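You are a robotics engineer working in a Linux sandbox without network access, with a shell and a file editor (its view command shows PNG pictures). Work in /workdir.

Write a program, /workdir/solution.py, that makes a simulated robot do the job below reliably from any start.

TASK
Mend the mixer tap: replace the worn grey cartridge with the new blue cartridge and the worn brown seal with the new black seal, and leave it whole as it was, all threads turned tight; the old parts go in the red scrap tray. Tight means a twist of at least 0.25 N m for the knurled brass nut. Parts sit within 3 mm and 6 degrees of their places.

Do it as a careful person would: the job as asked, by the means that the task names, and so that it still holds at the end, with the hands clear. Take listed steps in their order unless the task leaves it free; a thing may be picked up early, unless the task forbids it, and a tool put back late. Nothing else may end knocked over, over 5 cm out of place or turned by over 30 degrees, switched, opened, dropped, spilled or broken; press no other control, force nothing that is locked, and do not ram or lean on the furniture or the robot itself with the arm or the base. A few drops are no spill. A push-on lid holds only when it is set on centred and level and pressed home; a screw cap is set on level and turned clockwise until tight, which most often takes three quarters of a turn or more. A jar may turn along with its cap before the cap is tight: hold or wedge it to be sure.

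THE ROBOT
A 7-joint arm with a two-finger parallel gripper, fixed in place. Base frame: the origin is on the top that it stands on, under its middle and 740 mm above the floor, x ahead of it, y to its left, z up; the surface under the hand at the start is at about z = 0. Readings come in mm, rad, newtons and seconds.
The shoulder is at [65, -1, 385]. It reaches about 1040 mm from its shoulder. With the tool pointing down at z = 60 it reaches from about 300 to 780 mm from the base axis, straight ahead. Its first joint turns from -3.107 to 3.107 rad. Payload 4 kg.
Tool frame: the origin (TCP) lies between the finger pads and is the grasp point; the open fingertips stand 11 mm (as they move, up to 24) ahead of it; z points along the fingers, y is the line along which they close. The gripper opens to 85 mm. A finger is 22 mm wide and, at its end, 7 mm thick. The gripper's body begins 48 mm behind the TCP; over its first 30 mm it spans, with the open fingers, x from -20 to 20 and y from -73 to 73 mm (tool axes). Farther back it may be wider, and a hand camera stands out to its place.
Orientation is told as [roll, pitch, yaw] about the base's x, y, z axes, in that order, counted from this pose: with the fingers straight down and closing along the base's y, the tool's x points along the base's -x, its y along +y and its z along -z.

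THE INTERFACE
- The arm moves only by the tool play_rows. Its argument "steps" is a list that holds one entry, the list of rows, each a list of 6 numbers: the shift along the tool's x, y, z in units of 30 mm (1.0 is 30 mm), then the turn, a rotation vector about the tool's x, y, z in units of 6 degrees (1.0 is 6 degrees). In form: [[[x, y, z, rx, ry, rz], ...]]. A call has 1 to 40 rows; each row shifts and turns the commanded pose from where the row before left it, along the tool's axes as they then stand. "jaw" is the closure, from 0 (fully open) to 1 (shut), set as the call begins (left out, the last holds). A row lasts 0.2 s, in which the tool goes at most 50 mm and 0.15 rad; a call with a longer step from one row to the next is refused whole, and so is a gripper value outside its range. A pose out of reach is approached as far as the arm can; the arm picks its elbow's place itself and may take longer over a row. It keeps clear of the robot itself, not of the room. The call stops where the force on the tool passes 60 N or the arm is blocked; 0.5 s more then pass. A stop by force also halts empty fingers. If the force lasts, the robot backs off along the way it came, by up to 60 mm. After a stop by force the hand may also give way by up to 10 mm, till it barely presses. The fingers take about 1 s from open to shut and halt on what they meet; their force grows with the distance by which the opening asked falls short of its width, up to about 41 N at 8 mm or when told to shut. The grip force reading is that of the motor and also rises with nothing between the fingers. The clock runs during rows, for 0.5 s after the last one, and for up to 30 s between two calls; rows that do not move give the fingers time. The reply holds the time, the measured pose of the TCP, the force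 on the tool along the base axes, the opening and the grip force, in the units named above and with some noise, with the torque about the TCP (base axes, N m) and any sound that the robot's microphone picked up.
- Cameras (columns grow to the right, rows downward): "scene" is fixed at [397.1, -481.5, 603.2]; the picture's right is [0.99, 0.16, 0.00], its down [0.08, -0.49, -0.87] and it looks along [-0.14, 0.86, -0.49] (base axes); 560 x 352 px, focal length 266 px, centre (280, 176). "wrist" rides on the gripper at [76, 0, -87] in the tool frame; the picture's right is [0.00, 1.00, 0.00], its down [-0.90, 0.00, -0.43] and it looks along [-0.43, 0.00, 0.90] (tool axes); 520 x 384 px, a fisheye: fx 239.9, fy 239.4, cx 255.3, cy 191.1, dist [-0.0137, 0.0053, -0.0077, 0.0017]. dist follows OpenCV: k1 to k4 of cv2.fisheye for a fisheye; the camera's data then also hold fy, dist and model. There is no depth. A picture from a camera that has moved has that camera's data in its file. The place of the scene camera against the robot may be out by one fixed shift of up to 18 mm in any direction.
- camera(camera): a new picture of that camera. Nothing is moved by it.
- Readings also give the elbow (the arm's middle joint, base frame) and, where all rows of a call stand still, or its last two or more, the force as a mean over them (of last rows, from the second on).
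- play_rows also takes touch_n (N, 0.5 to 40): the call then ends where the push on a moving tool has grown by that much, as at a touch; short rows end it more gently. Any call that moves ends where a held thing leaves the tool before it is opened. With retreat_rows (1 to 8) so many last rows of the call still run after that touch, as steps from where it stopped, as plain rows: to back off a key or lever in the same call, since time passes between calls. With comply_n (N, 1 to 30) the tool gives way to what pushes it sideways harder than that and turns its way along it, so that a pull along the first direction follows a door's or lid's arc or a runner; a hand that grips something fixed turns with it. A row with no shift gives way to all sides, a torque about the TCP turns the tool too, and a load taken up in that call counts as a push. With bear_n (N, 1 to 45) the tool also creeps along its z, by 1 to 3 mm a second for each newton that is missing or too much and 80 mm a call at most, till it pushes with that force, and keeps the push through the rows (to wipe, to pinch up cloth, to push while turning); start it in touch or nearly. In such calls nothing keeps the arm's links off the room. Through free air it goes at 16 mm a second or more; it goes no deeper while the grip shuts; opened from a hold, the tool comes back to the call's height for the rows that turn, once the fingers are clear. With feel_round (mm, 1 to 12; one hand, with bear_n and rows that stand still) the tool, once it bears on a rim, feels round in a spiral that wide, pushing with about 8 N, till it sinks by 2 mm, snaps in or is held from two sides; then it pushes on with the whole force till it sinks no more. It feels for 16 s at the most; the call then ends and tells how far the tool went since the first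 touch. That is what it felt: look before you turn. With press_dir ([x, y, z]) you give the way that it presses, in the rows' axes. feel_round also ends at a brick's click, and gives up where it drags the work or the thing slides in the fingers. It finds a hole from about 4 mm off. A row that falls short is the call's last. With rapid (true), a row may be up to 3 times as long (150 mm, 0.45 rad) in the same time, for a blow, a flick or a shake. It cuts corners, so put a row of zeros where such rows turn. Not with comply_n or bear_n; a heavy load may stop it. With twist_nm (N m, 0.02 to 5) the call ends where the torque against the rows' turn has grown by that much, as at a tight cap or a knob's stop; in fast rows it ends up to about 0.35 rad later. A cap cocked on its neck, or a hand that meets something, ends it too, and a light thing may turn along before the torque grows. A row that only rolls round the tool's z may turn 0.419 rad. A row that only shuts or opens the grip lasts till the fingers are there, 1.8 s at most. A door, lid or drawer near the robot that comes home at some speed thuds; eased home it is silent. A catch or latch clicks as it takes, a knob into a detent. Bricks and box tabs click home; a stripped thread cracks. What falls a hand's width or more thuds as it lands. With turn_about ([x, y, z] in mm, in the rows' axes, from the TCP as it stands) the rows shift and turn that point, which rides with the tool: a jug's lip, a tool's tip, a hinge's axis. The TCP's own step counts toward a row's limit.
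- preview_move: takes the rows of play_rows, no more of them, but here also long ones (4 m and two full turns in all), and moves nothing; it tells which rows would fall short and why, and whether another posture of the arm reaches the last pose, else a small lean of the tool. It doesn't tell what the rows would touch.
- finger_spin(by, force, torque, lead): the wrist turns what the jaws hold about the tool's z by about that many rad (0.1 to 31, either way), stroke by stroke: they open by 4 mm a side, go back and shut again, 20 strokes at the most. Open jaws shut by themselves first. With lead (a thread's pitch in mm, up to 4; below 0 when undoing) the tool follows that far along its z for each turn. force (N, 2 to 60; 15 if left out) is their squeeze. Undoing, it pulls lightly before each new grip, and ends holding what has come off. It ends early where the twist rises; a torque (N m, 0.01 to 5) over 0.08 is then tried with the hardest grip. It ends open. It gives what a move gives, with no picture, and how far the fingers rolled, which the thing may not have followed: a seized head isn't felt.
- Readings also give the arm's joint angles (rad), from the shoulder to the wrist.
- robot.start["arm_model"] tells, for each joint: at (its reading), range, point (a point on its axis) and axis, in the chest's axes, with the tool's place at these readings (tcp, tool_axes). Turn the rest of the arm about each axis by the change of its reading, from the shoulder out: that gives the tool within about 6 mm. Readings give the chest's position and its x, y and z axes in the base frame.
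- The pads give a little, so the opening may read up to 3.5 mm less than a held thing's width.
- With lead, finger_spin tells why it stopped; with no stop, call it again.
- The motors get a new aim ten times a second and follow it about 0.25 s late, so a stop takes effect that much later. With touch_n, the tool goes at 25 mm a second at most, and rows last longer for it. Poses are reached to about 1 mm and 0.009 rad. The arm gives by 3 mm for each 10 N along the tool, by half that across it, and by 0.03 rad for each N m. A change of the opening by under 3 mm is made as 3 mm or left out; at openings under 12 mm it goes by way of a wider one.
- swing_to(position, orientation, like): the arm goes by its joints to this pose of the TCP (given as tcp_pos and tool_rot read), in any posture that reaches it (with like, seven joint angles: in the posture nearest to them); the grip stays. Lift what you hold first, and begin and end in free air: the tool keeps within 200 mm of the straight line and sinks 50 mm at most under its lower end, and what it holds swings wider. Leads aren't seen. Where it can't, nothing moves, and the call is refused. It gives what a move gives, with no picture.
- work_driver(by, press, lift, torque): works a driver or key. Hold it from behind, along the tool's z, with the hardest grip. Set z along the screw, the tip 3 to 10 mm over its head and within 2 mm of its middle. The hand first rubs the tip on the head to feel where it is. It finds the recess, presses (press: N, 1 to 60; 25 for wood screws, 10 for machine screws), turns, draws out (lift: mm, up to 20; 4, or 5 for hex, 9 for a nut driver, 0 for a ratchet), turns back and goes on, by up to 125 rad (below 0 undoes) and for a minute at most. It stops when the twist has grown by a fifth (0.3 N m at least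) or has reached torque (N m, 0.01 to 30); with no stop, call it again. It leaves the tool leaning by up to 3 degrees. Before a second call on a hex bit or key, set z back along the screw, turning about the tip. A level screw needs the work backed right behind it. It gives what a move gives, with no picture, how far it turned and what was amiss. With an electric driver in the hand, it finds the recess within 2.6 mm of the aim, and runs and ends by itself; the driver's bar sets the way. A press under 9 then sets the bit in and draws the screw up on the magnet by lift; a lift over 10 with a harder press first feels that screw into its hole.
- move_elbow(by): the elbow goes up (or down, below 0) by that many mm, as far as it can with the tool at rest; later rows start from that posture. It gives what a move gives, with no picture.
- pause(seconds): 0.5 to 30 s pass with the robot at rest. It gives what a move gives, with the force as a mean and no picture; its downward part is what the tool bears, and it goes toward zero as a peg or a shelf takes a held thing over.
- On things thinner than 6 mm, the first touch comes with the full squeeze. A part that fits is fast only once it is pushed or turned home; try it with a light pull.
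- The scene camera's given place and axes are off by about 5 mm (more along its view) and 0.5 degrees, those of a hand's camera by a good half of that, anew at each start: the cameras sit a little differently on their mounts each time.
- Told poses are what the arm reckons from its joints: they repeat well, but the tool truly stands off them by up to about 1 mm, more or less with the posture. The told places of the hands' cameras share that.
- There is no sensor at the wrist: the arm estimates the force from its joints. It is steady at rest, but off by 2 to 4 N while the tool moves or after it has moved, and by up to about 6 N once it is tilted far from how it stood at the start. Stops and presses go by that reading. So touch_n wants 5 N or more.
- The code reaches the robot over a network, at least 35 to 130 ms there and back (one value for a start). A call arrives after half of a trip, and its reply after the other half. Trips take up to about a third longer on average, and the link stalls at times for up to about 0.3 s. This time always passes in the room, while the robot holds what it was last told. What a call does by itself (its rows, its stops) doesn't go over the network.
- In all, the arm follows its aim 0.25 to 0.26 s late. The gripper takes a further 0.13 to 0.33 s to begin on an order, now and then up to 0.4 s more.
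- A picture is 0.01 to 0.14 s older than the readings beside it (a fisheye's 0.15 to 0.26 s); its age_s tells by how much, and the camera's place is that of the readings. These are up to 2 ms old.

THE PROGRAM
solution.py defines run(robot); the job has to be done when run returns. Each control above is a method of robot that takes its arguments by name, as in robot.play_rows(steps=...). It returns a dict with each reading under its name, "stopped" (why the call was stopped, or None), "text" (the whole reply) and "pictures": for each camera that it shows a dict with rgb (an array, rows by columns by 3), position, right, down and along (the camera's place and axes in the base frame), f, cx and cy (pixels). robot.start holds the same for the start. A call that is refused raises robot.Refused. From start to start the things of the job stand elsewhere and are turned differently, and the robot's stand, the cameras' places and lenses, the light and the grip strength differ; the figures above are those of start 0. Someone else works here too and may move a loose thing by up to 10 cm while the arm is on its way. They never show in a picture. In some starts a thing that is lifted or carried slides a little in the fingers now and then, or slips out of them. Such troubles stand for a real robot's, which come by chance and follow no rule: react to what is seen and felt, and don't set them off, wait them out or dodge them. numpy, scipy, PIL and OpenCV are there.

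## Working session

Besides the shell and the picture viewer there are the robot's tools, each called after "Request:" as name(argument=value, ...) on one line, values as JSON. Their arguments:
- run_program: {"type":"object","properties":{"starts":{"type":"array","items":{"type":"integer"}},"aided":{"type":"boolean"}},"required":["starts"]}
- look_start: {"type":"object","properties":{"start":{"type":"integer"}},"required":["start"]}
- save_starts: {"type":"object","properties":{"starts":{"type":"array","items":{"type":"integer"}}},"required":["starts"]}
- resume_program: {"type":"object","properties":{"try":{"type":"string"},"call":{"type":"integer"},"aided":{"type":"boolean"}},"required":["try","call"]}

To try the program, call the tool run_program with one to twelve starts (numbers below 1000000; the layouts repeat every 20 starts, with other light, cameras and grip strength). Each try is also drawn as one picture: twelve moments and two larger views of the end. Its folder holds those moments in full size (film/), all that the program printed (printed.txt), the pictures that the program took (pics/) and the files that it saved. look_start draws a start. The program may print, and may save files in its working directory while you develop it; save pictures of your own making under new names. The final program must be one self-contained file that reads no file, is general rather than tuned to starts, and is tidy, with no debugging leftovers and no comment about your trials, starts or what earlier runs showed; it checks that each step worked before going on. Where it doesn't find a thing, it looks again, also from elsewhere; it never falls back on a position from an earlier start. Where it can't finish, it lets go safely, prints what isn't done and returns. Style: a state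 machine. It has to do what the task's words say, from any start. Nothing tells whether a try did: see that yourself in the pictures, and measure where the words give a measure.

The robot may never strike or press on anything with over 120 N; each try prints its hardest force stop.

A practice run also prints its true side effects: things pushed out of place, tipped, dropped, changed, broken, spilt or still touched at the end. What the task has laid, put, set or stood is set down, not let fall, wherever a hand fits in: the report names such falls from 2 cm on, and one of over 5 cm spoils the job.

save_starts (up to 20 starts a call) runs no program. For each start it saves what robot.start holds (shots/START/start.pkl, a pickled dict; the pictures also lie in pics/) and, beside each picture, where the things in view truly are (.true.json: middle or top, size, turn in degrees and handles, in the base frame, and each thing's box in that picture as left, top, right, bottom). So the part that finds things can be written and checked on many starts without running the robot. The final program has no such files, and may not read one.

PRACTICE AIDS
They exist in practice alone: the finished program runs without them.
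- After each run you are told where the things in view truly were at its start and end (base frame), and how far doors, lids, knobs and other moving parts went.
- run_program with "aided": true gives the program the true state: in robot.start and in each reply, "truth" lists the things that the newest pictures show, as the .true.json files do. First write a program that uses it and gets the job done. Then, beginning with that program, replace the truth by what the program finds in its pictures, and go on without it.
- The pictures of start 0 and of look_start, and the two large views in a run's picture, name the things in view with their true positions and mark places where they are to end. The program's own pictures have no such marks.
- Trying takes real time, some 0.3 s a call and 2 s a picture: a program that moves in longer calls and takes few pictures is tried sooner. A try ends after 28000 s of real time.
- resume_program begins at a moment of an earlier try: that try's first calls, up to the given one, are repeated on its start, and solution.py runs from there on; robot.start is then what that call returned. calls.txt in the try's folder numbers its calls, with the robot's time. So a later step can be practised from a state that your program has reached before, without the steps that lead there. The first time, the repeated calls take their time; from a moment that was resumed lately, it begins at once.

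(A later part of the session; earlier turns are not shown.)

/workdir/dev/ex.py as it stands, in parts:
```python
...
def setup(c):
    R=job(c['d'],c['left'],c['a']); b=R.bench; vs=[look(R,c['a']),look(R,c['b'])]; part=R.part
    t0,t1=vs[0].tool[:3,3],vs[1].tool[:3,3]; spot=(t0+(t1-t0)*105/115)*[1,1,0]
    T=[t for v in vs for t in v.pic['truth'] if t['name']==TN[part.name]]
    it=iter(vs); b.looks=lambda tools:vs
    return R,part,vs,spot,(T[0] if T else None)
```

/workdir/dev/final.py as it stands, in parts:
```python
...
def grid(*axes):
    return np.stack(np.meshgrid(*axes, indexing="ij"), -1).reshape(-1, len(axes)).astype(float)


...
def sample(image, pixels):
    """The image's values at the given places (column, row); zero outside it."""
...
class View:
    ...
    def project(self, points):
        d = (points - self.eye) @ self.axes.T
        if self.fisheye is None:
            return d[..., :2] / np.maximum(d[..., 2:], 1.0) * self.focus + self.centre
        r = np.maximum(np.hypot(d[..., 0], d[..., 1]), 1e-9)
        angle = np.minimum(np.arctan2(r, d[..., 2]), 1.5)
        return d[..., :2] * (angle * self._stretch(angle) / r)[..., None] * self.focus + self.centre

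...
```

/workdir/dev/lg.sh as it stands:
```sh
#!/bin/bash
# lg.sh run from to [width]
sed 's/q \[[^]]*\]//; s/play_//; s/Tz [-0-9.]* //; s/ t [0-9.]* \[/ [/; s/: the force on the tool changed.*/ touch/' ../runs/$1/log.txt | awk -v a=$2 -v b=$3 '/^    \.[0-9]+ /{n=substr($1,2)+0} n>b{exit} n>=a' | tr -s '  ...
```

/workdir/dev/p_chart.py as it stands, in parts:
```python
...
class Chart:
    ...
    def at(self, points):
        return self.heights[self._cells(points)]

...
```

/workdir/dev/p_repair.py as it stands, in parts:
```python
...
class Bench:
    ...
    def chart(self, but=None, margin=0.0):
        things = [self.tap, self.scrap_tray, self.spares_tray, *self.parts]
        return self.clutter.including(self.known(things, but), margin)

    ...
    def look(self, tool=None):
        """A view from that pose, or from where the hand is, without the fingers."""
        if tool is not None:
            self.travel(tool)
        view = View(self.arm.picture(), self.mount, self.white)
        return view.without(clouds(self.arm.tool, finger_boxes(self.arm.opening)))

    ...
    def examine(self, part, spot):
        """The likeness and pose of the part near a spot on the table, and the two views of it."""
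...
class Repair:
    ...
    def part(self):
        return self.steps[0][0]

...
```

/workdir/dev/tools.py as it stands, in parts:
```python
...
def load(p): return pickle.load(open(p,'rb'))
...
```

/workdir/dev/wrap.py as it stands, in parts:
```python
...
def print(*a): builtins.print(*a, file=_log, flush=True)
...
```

View /tmp/a.png

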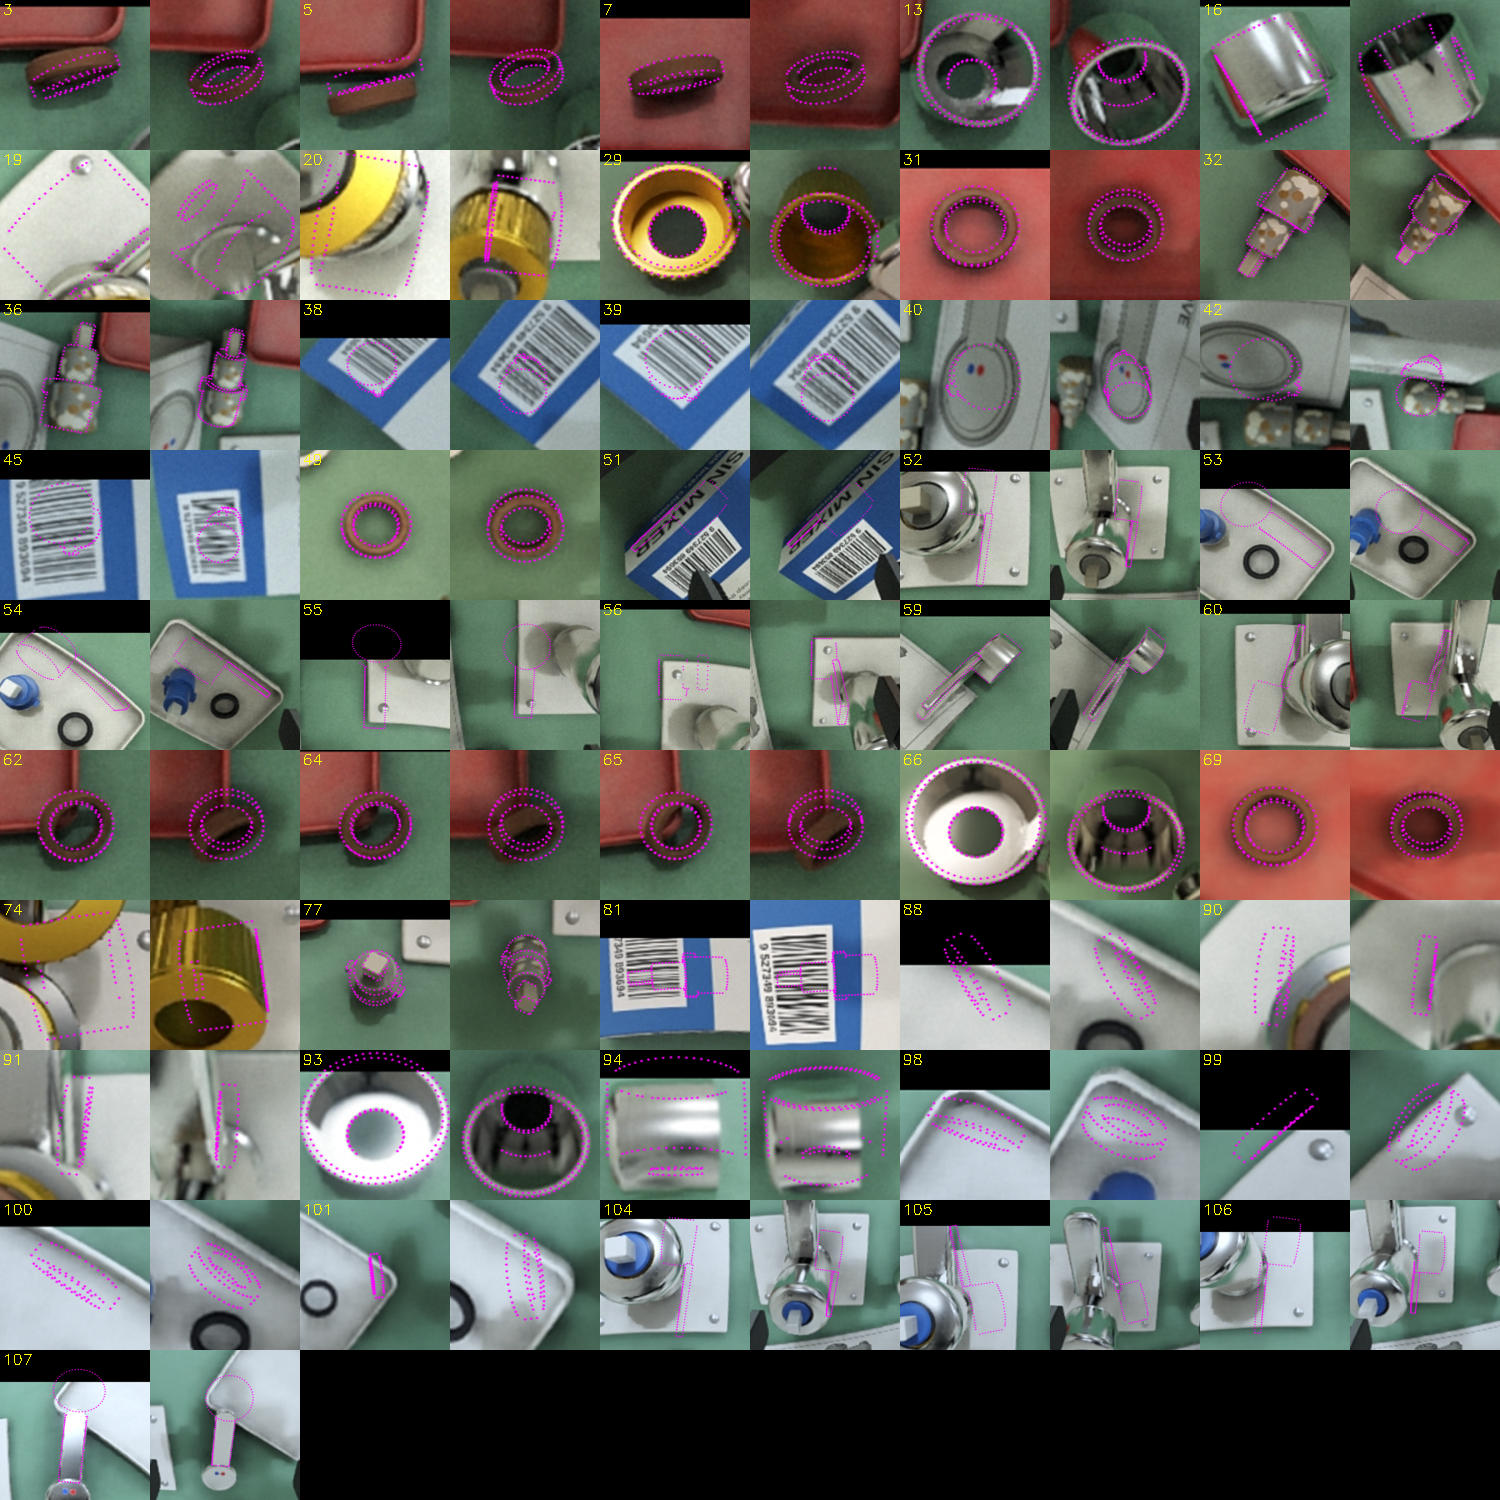

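```bash
cd /workdir/dev; cat > w6.py <<'E'
from ex import *
r=pickle.load(open('/tmp/r.pkl','rb')); ims=[]
for d,pb in (('029_start0',None),('029_start1',None),('029_start2',255),('029_start14',None),('029_start19',None),('029_start6',None)):
    c=[c for c in r if c['d']==d and pb in (None,c['b'])][-1]; R,part,vs,spot,T=setup(c); b=R.bench; b.examine(part,spot); part.pose=c['pose']
    if d.endswith('t6'): vs=[look(R,281),look(R,287)]; ctr=np.array([437,111,0.])
    else: ctr=part.place*[1,1,0]
    g=grid(np.arange(-125,125,1),np.arange(-125,125,1),[0])@b.tap.pose[:3,:3].T+ctr
    h=b.chart().at(g).reshape(250,250).T[::-1]
    im=cv2.applyColorMap(np.clip(h*3,0,255).astype(np.uint8),cv2.COLORMAP_JET)
    ims.append(np.vstack([im]+[sample(v.pic['rgb'],v.project(g)).reshape(250,250,3).transpose(1,0,2)[::-1,:,::-1] for v in vs])); print(d,c['b'],c['left'])
cv2.imwrite('/tmp/a.png',np.hstack(ims))
E
ls ../runs/029_start6/p28*; python w6.py; ./lg.sh 029_start14 207 217; ./lg.sh 029_start3 174 192
```

```text
../runs/029_start6/p28.pkl
../runs/029_start6/p281.pkl
../runs/029_start6/p284.pkl
../runs/029_start6/p287.pkl
029_start0 255 8
029_start1 660 4
029_start2 255 9
029_start14 226 10
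029_start19 256 9
029_start6 329 8
 .207 1 {'jaw': 1.0} [ 0.1 -0. 107.5] L0.2 F [-0.9, -0.4, 0.3] w 32.9 
LIFT [worn seal] call 207 t 326.3
 .208 6 [ 2.1 1. 135.7] L0.6 F [-0.8, -0.5, 0.4] w 32.9 
 .209 1 {'jaw': 0.51} [ 1.3 0.7 135.3] L0.3 F [-1.9, 0.2, -1.6] w 41.4 
 .210 1 [ -0.5 -0. 117.3] L0.2 F [-1.0, -0.9, -0.3] w 41.4 
 .211 1 {'jaw': 1.0} [ 1.7 0.2 118.4] L0.3 F [0.4, 0.5, 0.6] w 33.7 
 .212 4 [ -0.3 -0.7 145.1] L0.2 F [-0.1, 1.4, -7.8] w 8.9 
SET_DOWN [worn seal] call 212 t 333.3
 .213 14 [ 48.8 11.3 161.5] L0.2 F [-1.8, 0.1, -0.9] w 0.0 heard: thud | stopped in row 5: the held thing left the tool; the commanded pose is 
RECOVER [worn seal] call 213 t 334.6
The worn seal has slipped out of the fingers.
 .214 1 {'jaw': 0.45} [ 48.4 11.5 161.7] L0.2 F [-1.4, -0.4, -1.2] w 46.6 
 .215 2 [ 49.1 11.1 211.9] L0.2 F [-2.2, 0.8, -2.3] w 46.6 
 .216 pause {'seconds': 2} [ 49.2 11.2 211.6] L0.2 F [-2.2, 0.8, -2.3] w 46.6 
LOCATE [worn seal] call 216 t 339.9
 .217 1 {'jaw': 0.0} [ 49.2 11.2 211.6] L0.2 F [-2.1, 0.6, -2.1] w 84.7 
 .174 1 [ 0.2 -0.7 165.3] L0.2 F [1.1, -0.3, -0.6] w 34.8 
FORCED DROP
 .175 3 {'jaw': 0.31} [ 6.5 -38. 165.2] L0.2 F [1.2, -2.0, 1.0] w 58.9 
RECOVER [pressure ring] call 175 t 290.2
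The pressure ring has slipped out of the fingers.
 .176 1 {'jaw': 0.42} [ 6.7 -37.9 165.3] L0.2 F [1.0, -1.2, 1.1] w 48.9 
 .177 2 [ 6.4 -38.6 215.1] L0.2 F [-0.4, -0.3, 0.0] w 48.9 
 .178 pause {'seconds': 2} [ 6.2 -38.4 214.6] L0.2 F [-0.3, -0.2, -0.2] w 48.9 
LOCATE [pressure ring] call 178 t 295.1
 .179 1 {'jaw': 0.0} [ 6.2 -38.4 214.6] L0.2 F [-0.5, -0.2, 0.0] w 85.3 
 .180 2 [ 0.1 -0.3 169.2] L0.3 F [2.0, 0.7, -0.1] w 85.3 
 .181 1 [ 0.5 -0.6 169.6] L0.3 F [1.7, 0.6, -0.3] w 85.3 
 T [ 76.9 -187.5 4. ] tilt 0 yaw 7.0 [0.0, 7.0]
 L[is_seated] pressure ring 0.08 <[ 0.4 0. 87.4] tilt 0 yaw 0>
 is_seated() -> True p182 0.2s
 truth - mine [ 54.2 -195.3 -90.5] tilt 0 yaw 7.0 -7
TAKE [pressure ring] call 182 t 298.3
 choose_grip() -> Grip<[ 0. 0. 109.] tilt 180 yaw -90> w35 up[0. 0. 1.] p182 0.0s
 .183 1 {'jaw': 0.42} [ 0.2 0.3 169.8] L0.3 F [1.9, 0.4, -1.5] w 49.1 
 .184 2 [ -0.8 0.1 148.2] L0.2 F [0.9, -2.8, 0.9] w 49.1 
 .185 8 {'touch_n': 12} [ 0.3 -0.1 108.8] L0.3 F [1.9, 0.2, -1.2] w 49.1 
 .186 1 {'jaw': 1.0} [ 0.5 -0. 108.7] L0.3 F [2.4, 0.7, -0.5] w 32.7 
LIFT [pressure ring] call 186 t 304.8
 .187 6 [ 1.8 0.5 134.8] L0.4 F [-0.2, -0.5, -0.1] w 32.7 
 .188 3 [ 0.2 -0.1 150.9] L0.4 F [-0.1, -0.4, 0.4] w 16.5 
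SET_DOWN [pressure ring] call 188 t 307.7
 .189 13 [ 20.3 -103. 90.3] L0.5 F [-6.5, -7.0, 44.5] w 16.7 
 .190 1 [ 20.3 -103. 90.3] L0.5 F [-6.5, -7.1, 44.7] w 16.7 
 T [ 76.9 -187.5 4. ] tilt 0 yaw 7.0 [0.0, 7.0]
 is_bare True 0.00 open 1.00 p191
 .192 9 [ 41.2 -140.7 35.9] L0.6 F [1.1, -0.6, 0.8] w 16.5 
```

View /tmp/a.png

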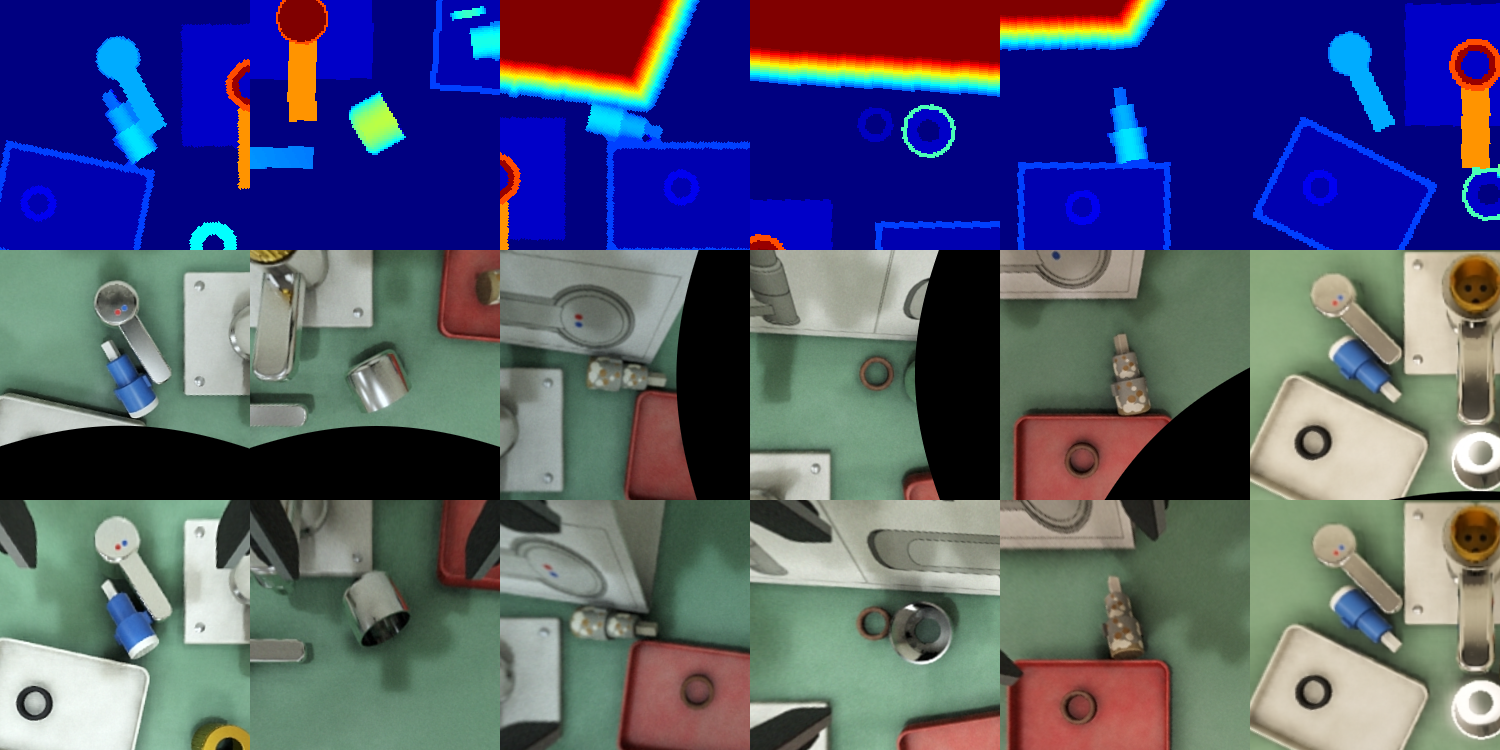

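```bash
cd /workdir/dev; ls; cat build.sh; wc -l p_*.py; cat p_head.py p_shape.py p_things.py p_hand.py
```

```text
aided1.py
aided2.py
base.py
build.sh
c1.py
c2.py
cal.pkl
cal2.pkl
e1.py
e10.py
e11.py
e12.py
e13.py
e2.py
e3.py
e4.py
e5.py
e6.py
e7.py
e8.py
e9.py
ed.py
ex.py
fallen.pkl
final.py
fr.py
hook_drop.py
hook_nut.py
hook_resume.py
lab.py
lg.sh
lint.py
mkresume.py
ov.py
p_arm.py
p_calib.py
p_chart.py
p_find.py
p_hand.py
p_head.py
p_repair.py
p_shape.py
p_things.py
p_view.py
parts0.py
s.py
shapes0.py
sim.py
t1.py
t10.py
t11.py
t12.py
t13.py
t14.py
t15.py
t16.py
t17.py
t2.py
t3.py
t4.py
t5.py
t6.py
t7.py
t8.py
t9.py
tools.py
u1.py
u2.py
u3.py
u4.py
v1.py
v2.py
vis0.py
w1.py
w2.py
w3.py
w4.py
w5.py
w6.py
wrap.py
#!/bin/bash
cd /workdir/dev
cat p_head.py p_shape.py p_things.py p_hand.py p_view.py p_calib.py p_find.py p_arm.py p_chart.py p_repair.py > final.py
if [ "$1" = final ]; then cp final.py ../solution.py; else
{ cat final.py; echo "STATES = 'find_tap measure_tap survey begin_step locate take unscrew lift set_down release recover fit press tighten let_go withdraw report'.split()"; cat wrap.py "$@"; } > ../solution.py; fi
python -m py_compile ../solution.py && wc -l ../solution.py
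python lint.py final.py
  193 p_arm.py
   60 p_calib.py
  138 p_chart.py
  118 p_find.py
   30 p_hand.py
  103 p_head.py
  691 p_repair.py
   92 p_shape.py
  104 p_things.py
  176 p_view.py
 1705 total
"""Mend the mixer tap: change its cartridge and seal and put it together again.

The program is a state machine (class Repair). All lengths are in mm and all angles in rad. A pose
is a 4 x 4 matrix in the base frame. A part's own frame has its origin in the middle of its foot
and z along its axis; the tap's frame lies on the table, with the spout towards -y.
"""
import copy
import math
from contextlib import suppress
from dataclasses import dataclass, replace
from functools import cache, cached_property
from itertools import islice, product

import cv2
import numpy as np
from scipy.ndimage import maximum_filter1d
from scipy.optimize import least_squares
from scipy.spatial.transform import Rotation

X, Y, Z = np.eye(3)


# ---------------------------------------------------------------- geometry

def wrap(angle):
    return (angle + math.pi) % math.tau - math.pi


def unit(vectors):
    return vectors / np.maximum(np.linalg.norm(vectors, axis=-1, keepdims=True), 1e-9)


def heading(vector):
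    return math.atan2(vector[1], vector[0])


def level(angle):
    """The level unit vector with that heading."""
    return np.array([math.cos(angle), math.sin(angle), 0.0])


def turn(vector):
    return Rotation.from_rotvec(vector).as_matrix()


def angle_between(a, b):
    return math.atan2(np.linalg.norm(np.cross(a, b)), a @ b)


def turn_onto(a, b):
    """The rotation vector of the shortest turn from direction a to direction b."""
    return unit(np.cross(a, b)) * angle_between(a, b)


def apart(a, b):
    """The level distance between two points."""
    return math.hypot(a[0] - b[0], a[1] - b[1])


def frame(position=(0, 0, 0), rotation=np.eye(3)):
    pose = np.eye(4)
    pose[:3, :3], pose[:3, 3] = rotation, position
    return pose


def shifted(pose, shift):
    return frame(pose[:3, 3] + shift, pose[:3, :3])


def apply(pose, points):
    return np.asarray(points, float) @ pose[:3, :3].T + pose[:3, 3]


def relative(base, pose):
    """The pose in the frame of base."""
    return np.linalg.solve(base, pose)


def turned(pose, rotation, pivot):
    return frame(pivot + rotation @ (pose[:3, 3] - pivot), rotation @ pose[:3, :3])


def tilt_of(pose):
    return angle_between(pose[:3, 2], Z)


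def grid(*axes):
    return np.stack(np.meshgrid(*axes, indexing="ij"), -1).reshape(-1, len(axes)).astype(float)


def spread(low, high, step):
    """Evenly spaced values from low to high, both included."""
    return np.linspace(low, high, max(1, math.ceil((high - low) / step)) + 1)


def even_steps(total, step):
    return np.diff(spread(0, abs(total), step)) * np.sign(total)


def clouds(pose, boxes):
    """For each of the boxes (two corners, in the pose's frame), points all through it."""
    return [apply(pose, grid(*(spread(a, b, 10) for a, b in zip(*box)))) for box in boxes]


# ---------------------------------------------------------------- shapes

class Shape:
    """A solid made of tubes about z (bore radius, radius, bottom, top) and of boxes (two corners).

    rims lists the circles (radius, height) that show as edges, where the tubes' own do not fit.
    The sides of a shiny shape mirror the table and so do not show its colour.
    """

    def __init__(self, tubes=(), boxes=(), rims=None, shiny=False, step=2.5):
        self.tubes, self.shiny, self.step, self.screens = tubes, shiny, step, ()
        self.boxes = [np.array(box, float) for box in boxes]
        if rims is None:
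            rims = sorted({(r, z) for tube in tubes for r in tube[:2] if r for z in tube[2:]})
        edges, faces = [], []
        for radius, z in rims:
            out = self._round(radius, step)
            edges.append(np.hstack([radius * out + z * Z, np.cross(Z, out)]))
        for bore, radius, bottom, top in tubes:
            for r in spread(bore + 1.2, radius - 1.2, 2 * step):
                out = self._round(r, 2 * step)
                faces += [np.hstack([r * out + z * Z, 0 * out + side * Z])
                          for z, side in ((bottom, -1), (top, 1))]
            out = self._round(radius, 2 * step)
            faces += [np.hstack([radius * out + z * Z, out])
                      for z in spread(bottom + 1.5, top - 1.5, 2 * step)]
        for low, high in self.boxes:
            for k, way in enumerate(np.eye(3)):
                inner = [spread(a + 1, b - 1, step * 2) for a, b in zip(low, high)]
                for end, side in ((low[k], -1), (high[k], 1)):
                    points = grid(*inner[:k], [end], *inner[k + 1:])
                    faces.append(np.hstack([points, 0 * points + side * way]))
                ends = list(zip(low, high))
                points = grid(*ends[:k], spread(low[k] + 1, high[k] - 1, step), *ends[k + 1:])
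                edges.append(np.hstack([points, 0 * points + way]))
        self.edges, self.faces = np.vstack(edges), np.vstack(faces)
        self.hull = np.vstack([self.edges[:, :3], self.faces[:, :3]])
        self.height = self.hull[:, 2].max()

    @staticmethod
    def _round(radius, step):
        angles = spread(0, math.tau, step / radius)[:-1]
        return np.stack([np.cos(angles), np.sin(angles), 0 * angles], 1)

    @cached_property
    def skin(self):
        """Points all over it, close together."""
        return Shape(self.tubes, self.boxes, step=0.8).hull

    def contains(self, points, depth=0.25):
        r, z = np.hypot(points[..., 0], points[..., 1]), points[..., 2]
        inside = np.zeros(r.shape, bool)
        for bore, radius, bottom, top in self.tubes:
            inside |= (r >= bore + depth * (bore > 0)) & (r < radius - depth) & (z > bottom) & (z < top)
        for low, high in self.boxes:
            inside |= ((points > low + depth) & (points < high - depth)).all(-1)
        return inside

    def screened(self, other, height):
        """The same shape, partly hidden by another one whose foot is at that height."""
        twin = copy.copy(self)
        twin.screens += ((other, height * Z),)
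        return twin

    def in_sight(self, points, eye):
        rays = points + np.geomspace(0.8, 70, 22)[:, None, None] * unit(eye - points)
        hidden = self.contains(rays)
        for screen, foot in self.screens:
            hidden |= screen.contains(rays - foot)
        return ~hidden.any(0)

    def outline(self, eye):
        """The edge points, with their tangents, that are seen from eye (in the shape's frame)."""
        edges, distance = [self.edges], math.hypot(eye[0], eye[1])
        for _, radius, bottom, top in self.tubes:
            if distance > 2 * radius and top - bottom > 5:
                for side in (-1, 1):
                    foot = radius * level(heading(eye) + side * math.acos(radius / distance))
                    edges.append([[*foot[:2], z, *Z] for z in spread(bottom + 1, top - 1, self.step)])
        edges = np.vstack(edges)
        sight = unit(eye - edges[:, :3])
        across = np.abs((sight * edges[:, 3:]).sum(1)) < 0.85
        return edges[across & self.in_sight(edges[:, :3], eye)]

    def surface(self, eye, up):
        """The points of the faces that show the shape's colour to the eye."""
        points, normals = self.faces[:, :3], self.faces[:, 3:]
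        facing = (unit(eye - points) * normals).sum(1) > 0.3
        points = points[facing & ((normals @ up > 0.6) | (not self.shiny))]
        return points[self.in_sight(points, eye)]



# ---------------------------------------------------------------- the things of the job

@dataclass(eq=False)
class Thing:
    name: str
    shape: Shape
    colours: tuple
    symmetry: float = 0.0     # the least turn about its axis after which it is the same; 0 if round
    seat: float = 0.0         # the height of its foot in the tap
    top: float = 0.0          # and that of its top
    waist: float = 0.0        # the height over its foot at which it is gripped
    width: float = 0.0        # its diameter there
    pose: np.ndarray = None

    @cached_property
    def middle(self):
        return (self.shape.hull.min(0) + self.shape.hull.max(0)) / 2

    @cached_property
    def radius(self):
        return np.abs(self.shape.hull - self.middle).max()

    @property
    def flat(self):
        """It is a ring, the same either way up."""
        return self.shape.height < 10

    @property
    def soft(self):
        return self.name.endswith("seal")

    @property
    def levered(self):
        return self.symmetry > math.pi

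    @property
    def place(self):
        return apply(self.pose, self.middle)

    def ups(self):
        """The directions in its frame that can point up when it rests: upright, on its side, over."""
        if self.levered:
            return [Z, *(level(-roll) for roll in np.linspace(-0.14, math.pi + 0.14, 5)), -Z]
        return [Z, Y] if self.flat else [Z, Y, -Z]

    def rests(self, upright_only):
        """The poses in which it can lie on a level top, with its middle over the origin."""
        step = 8 / self.radius
        for up in self.ups()[:1 if upright_only else None]:
            rotation = turn(math.pi * Y if up[2] < 0 else turn_onto(up, Z))
            span = self.symmetry if up[2] else math.pi if self.flat else math.tau
            for angle in np.arange(0, span or step, step):
                pose = turn(angle * Z) @ rotation
                yield frame([*-(pose @ self.middle)[:2], -(self.shape.hull @ up).min()], pose)


PLATE = np.array([69.55, 59.68, 6.0])                            # the corner of the tap's plate
SCREWS = grid([-56, 56], [-46, 46], [6])                         # their heads, on the plate
DOTS = np.array([[-3.45, -8.64, 25.8], [3.45, -8.64, 25.8]])     # red and blue, on the handle
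NECK_TOP, STEM_TOP = 107.0, 125.0                                # of the cartridge in the tap
TRAY = np.array([75.0, 55.0, 16.0])
TRAY_FLOOR = 4.0


def make_tap():
    boxes = [(PLATE * [-1, -1, 0], PLATE), ((-13, -102, 42), (13, -24, 62))]
    body = Shape([(15.3, 25, 6, 68), (15.3, 19, 68, 83)], boxes, shiny=True, step=4)
    return Thing("tap", body, ("grey",), math.tau)


def walls(corner, width=4):
    """The four boxes that make the border of a top with that corner."""
    x, y, z = corner
    return [((-x, -y, 0), (x, width - y, z)), ((-x, y - width, 0), (x, y, z)),
            ((-x, -y, 0), (width - x, y, z)), ((x - width, -y, 0), (x, y, z))]


def make_tray(name, colour):
    boxes = [(TRAY * [-1, -1, 0], (*TRAY[:2], TRAY_FLOOR)), *walls(TRAY)]
    return Thing(name, Shape(boxes=boxes, step=5), (colour,), math.pi)


def make_parts():
    """The parts in the order in which they come off, then the two new ones."""
    handle = Shape([(0, 20.8, 0, 21), (0, 19, 21, 25)], [((-9.65, -81.3, 19.5), (9.65, -19, 25))],
                   rims=[(20.8, 0), (20, 23.35)], shiny=True)
    shroud = Shape([(23.5, 25.55, 0, 32), (12.1, 23.3, 32, 36), (12.1, 20, 36, 38)],
                   rims=[(25.55, 0), (23.5, 0), (24.3, 33), (12.1, 38), (12.1, 35.5)], shiny=True)
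    nut = Shape([(19.15, 22.5, 0, 32), (11.65, 22, 29, 32)],
                rims=[(22.5, 0), (19.15, 0), (22, 32), (11.65, 32), (11.65, 29)], shiny=True)
    ring = Shape([(11.45, 17.4, 0, 7)], shiny=True)
    seal = Shape([(11.35, 16.4, 0, 5.5)])
    cartridge = Shape([(0, 15, 0, 30), (0, 10.8, 30, 54)],
                      [((-4.5, -4.5, 54), (4.5, 4.5, 72)), ((-18, -3, 21), (18, 3, 30))])
    return [Thing("handle", handle, ("grey", "black"), math.tau, 106.5, 131.5, 11.5, 42),
            Thing("shroud", shroud, ("grey", "black"), 0, 68, 106, 16, 51),
            Thing("nut", nut, ("brass",), 0, 69, 101, 16, 45),
            Thing("pressure ring", ring, ("grey",), 0, 91, 98, 3.5, 35),
            Thing("worn seal", seal, ("brown",), 0, 83, 91, 4, 33),
            Thing("worn cartridge", cartridge, ("grey", "brown"), math.pi, 53, STEM_TOP, 43, 22),
            Thing("new cartridge", cartridge, ("blue",), math.pi, 53, STEM_TOP, 43, 22),
            Thing("new seal", seal, ("black",), 0, 83, 91, 4, 33)]


# ---------------------------------------------------------------- the hand

DOWN = np.diag([-1.0, 1.0, -1.0])      # the tool's axes with the fingers straight down, at yaw 0
WIDE_OPEN = 85.0


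def fingertips(opening):
    """How far the fingertips stand ahead of the TCP; they swing on an arc as they close."""
    return 11.8 + 0.922 * (math.sqrt(57.1 ** 2 - (opening / 2 - 4.9) ** 2) - 43)


def finger_boxes(opening):
    """Pads, fingers, links and palm as boxes (two corners) in the tool's frame."""
    pad, tip = opening / 2, fingertips(opening)
    half = [((-11, pad, tip - 18), (11, pad + 8, tip)),
            ((-12, pad, tip - 42), (12, pad + 15, tip - 18)),
            ((-19, pad + 2, tip - 62), (19, pad + 31, tip - 42)),
            ((-20, 0, -80), (20, max(pad + 31, 60), -48))]
    return half + [((low[0], -high[1], low[2]), (high[0], -low[1], high[2])) for low, high in half]


@cache
def hand_points(opening):
    """Points all over the hand, its camera and the wrist, in the tool's frame."""
    fingers = Shape(boxes=finger_boxes(opening), step=4)
    body = Shape([(0, 52, -350, -150)], [((-38, -62, -150), (38, 62, -80)),
                                         ((38, -24, -130), (100, 24, -72))], step=10)
    return np.vstack([fingers.hull, body.hull])
```

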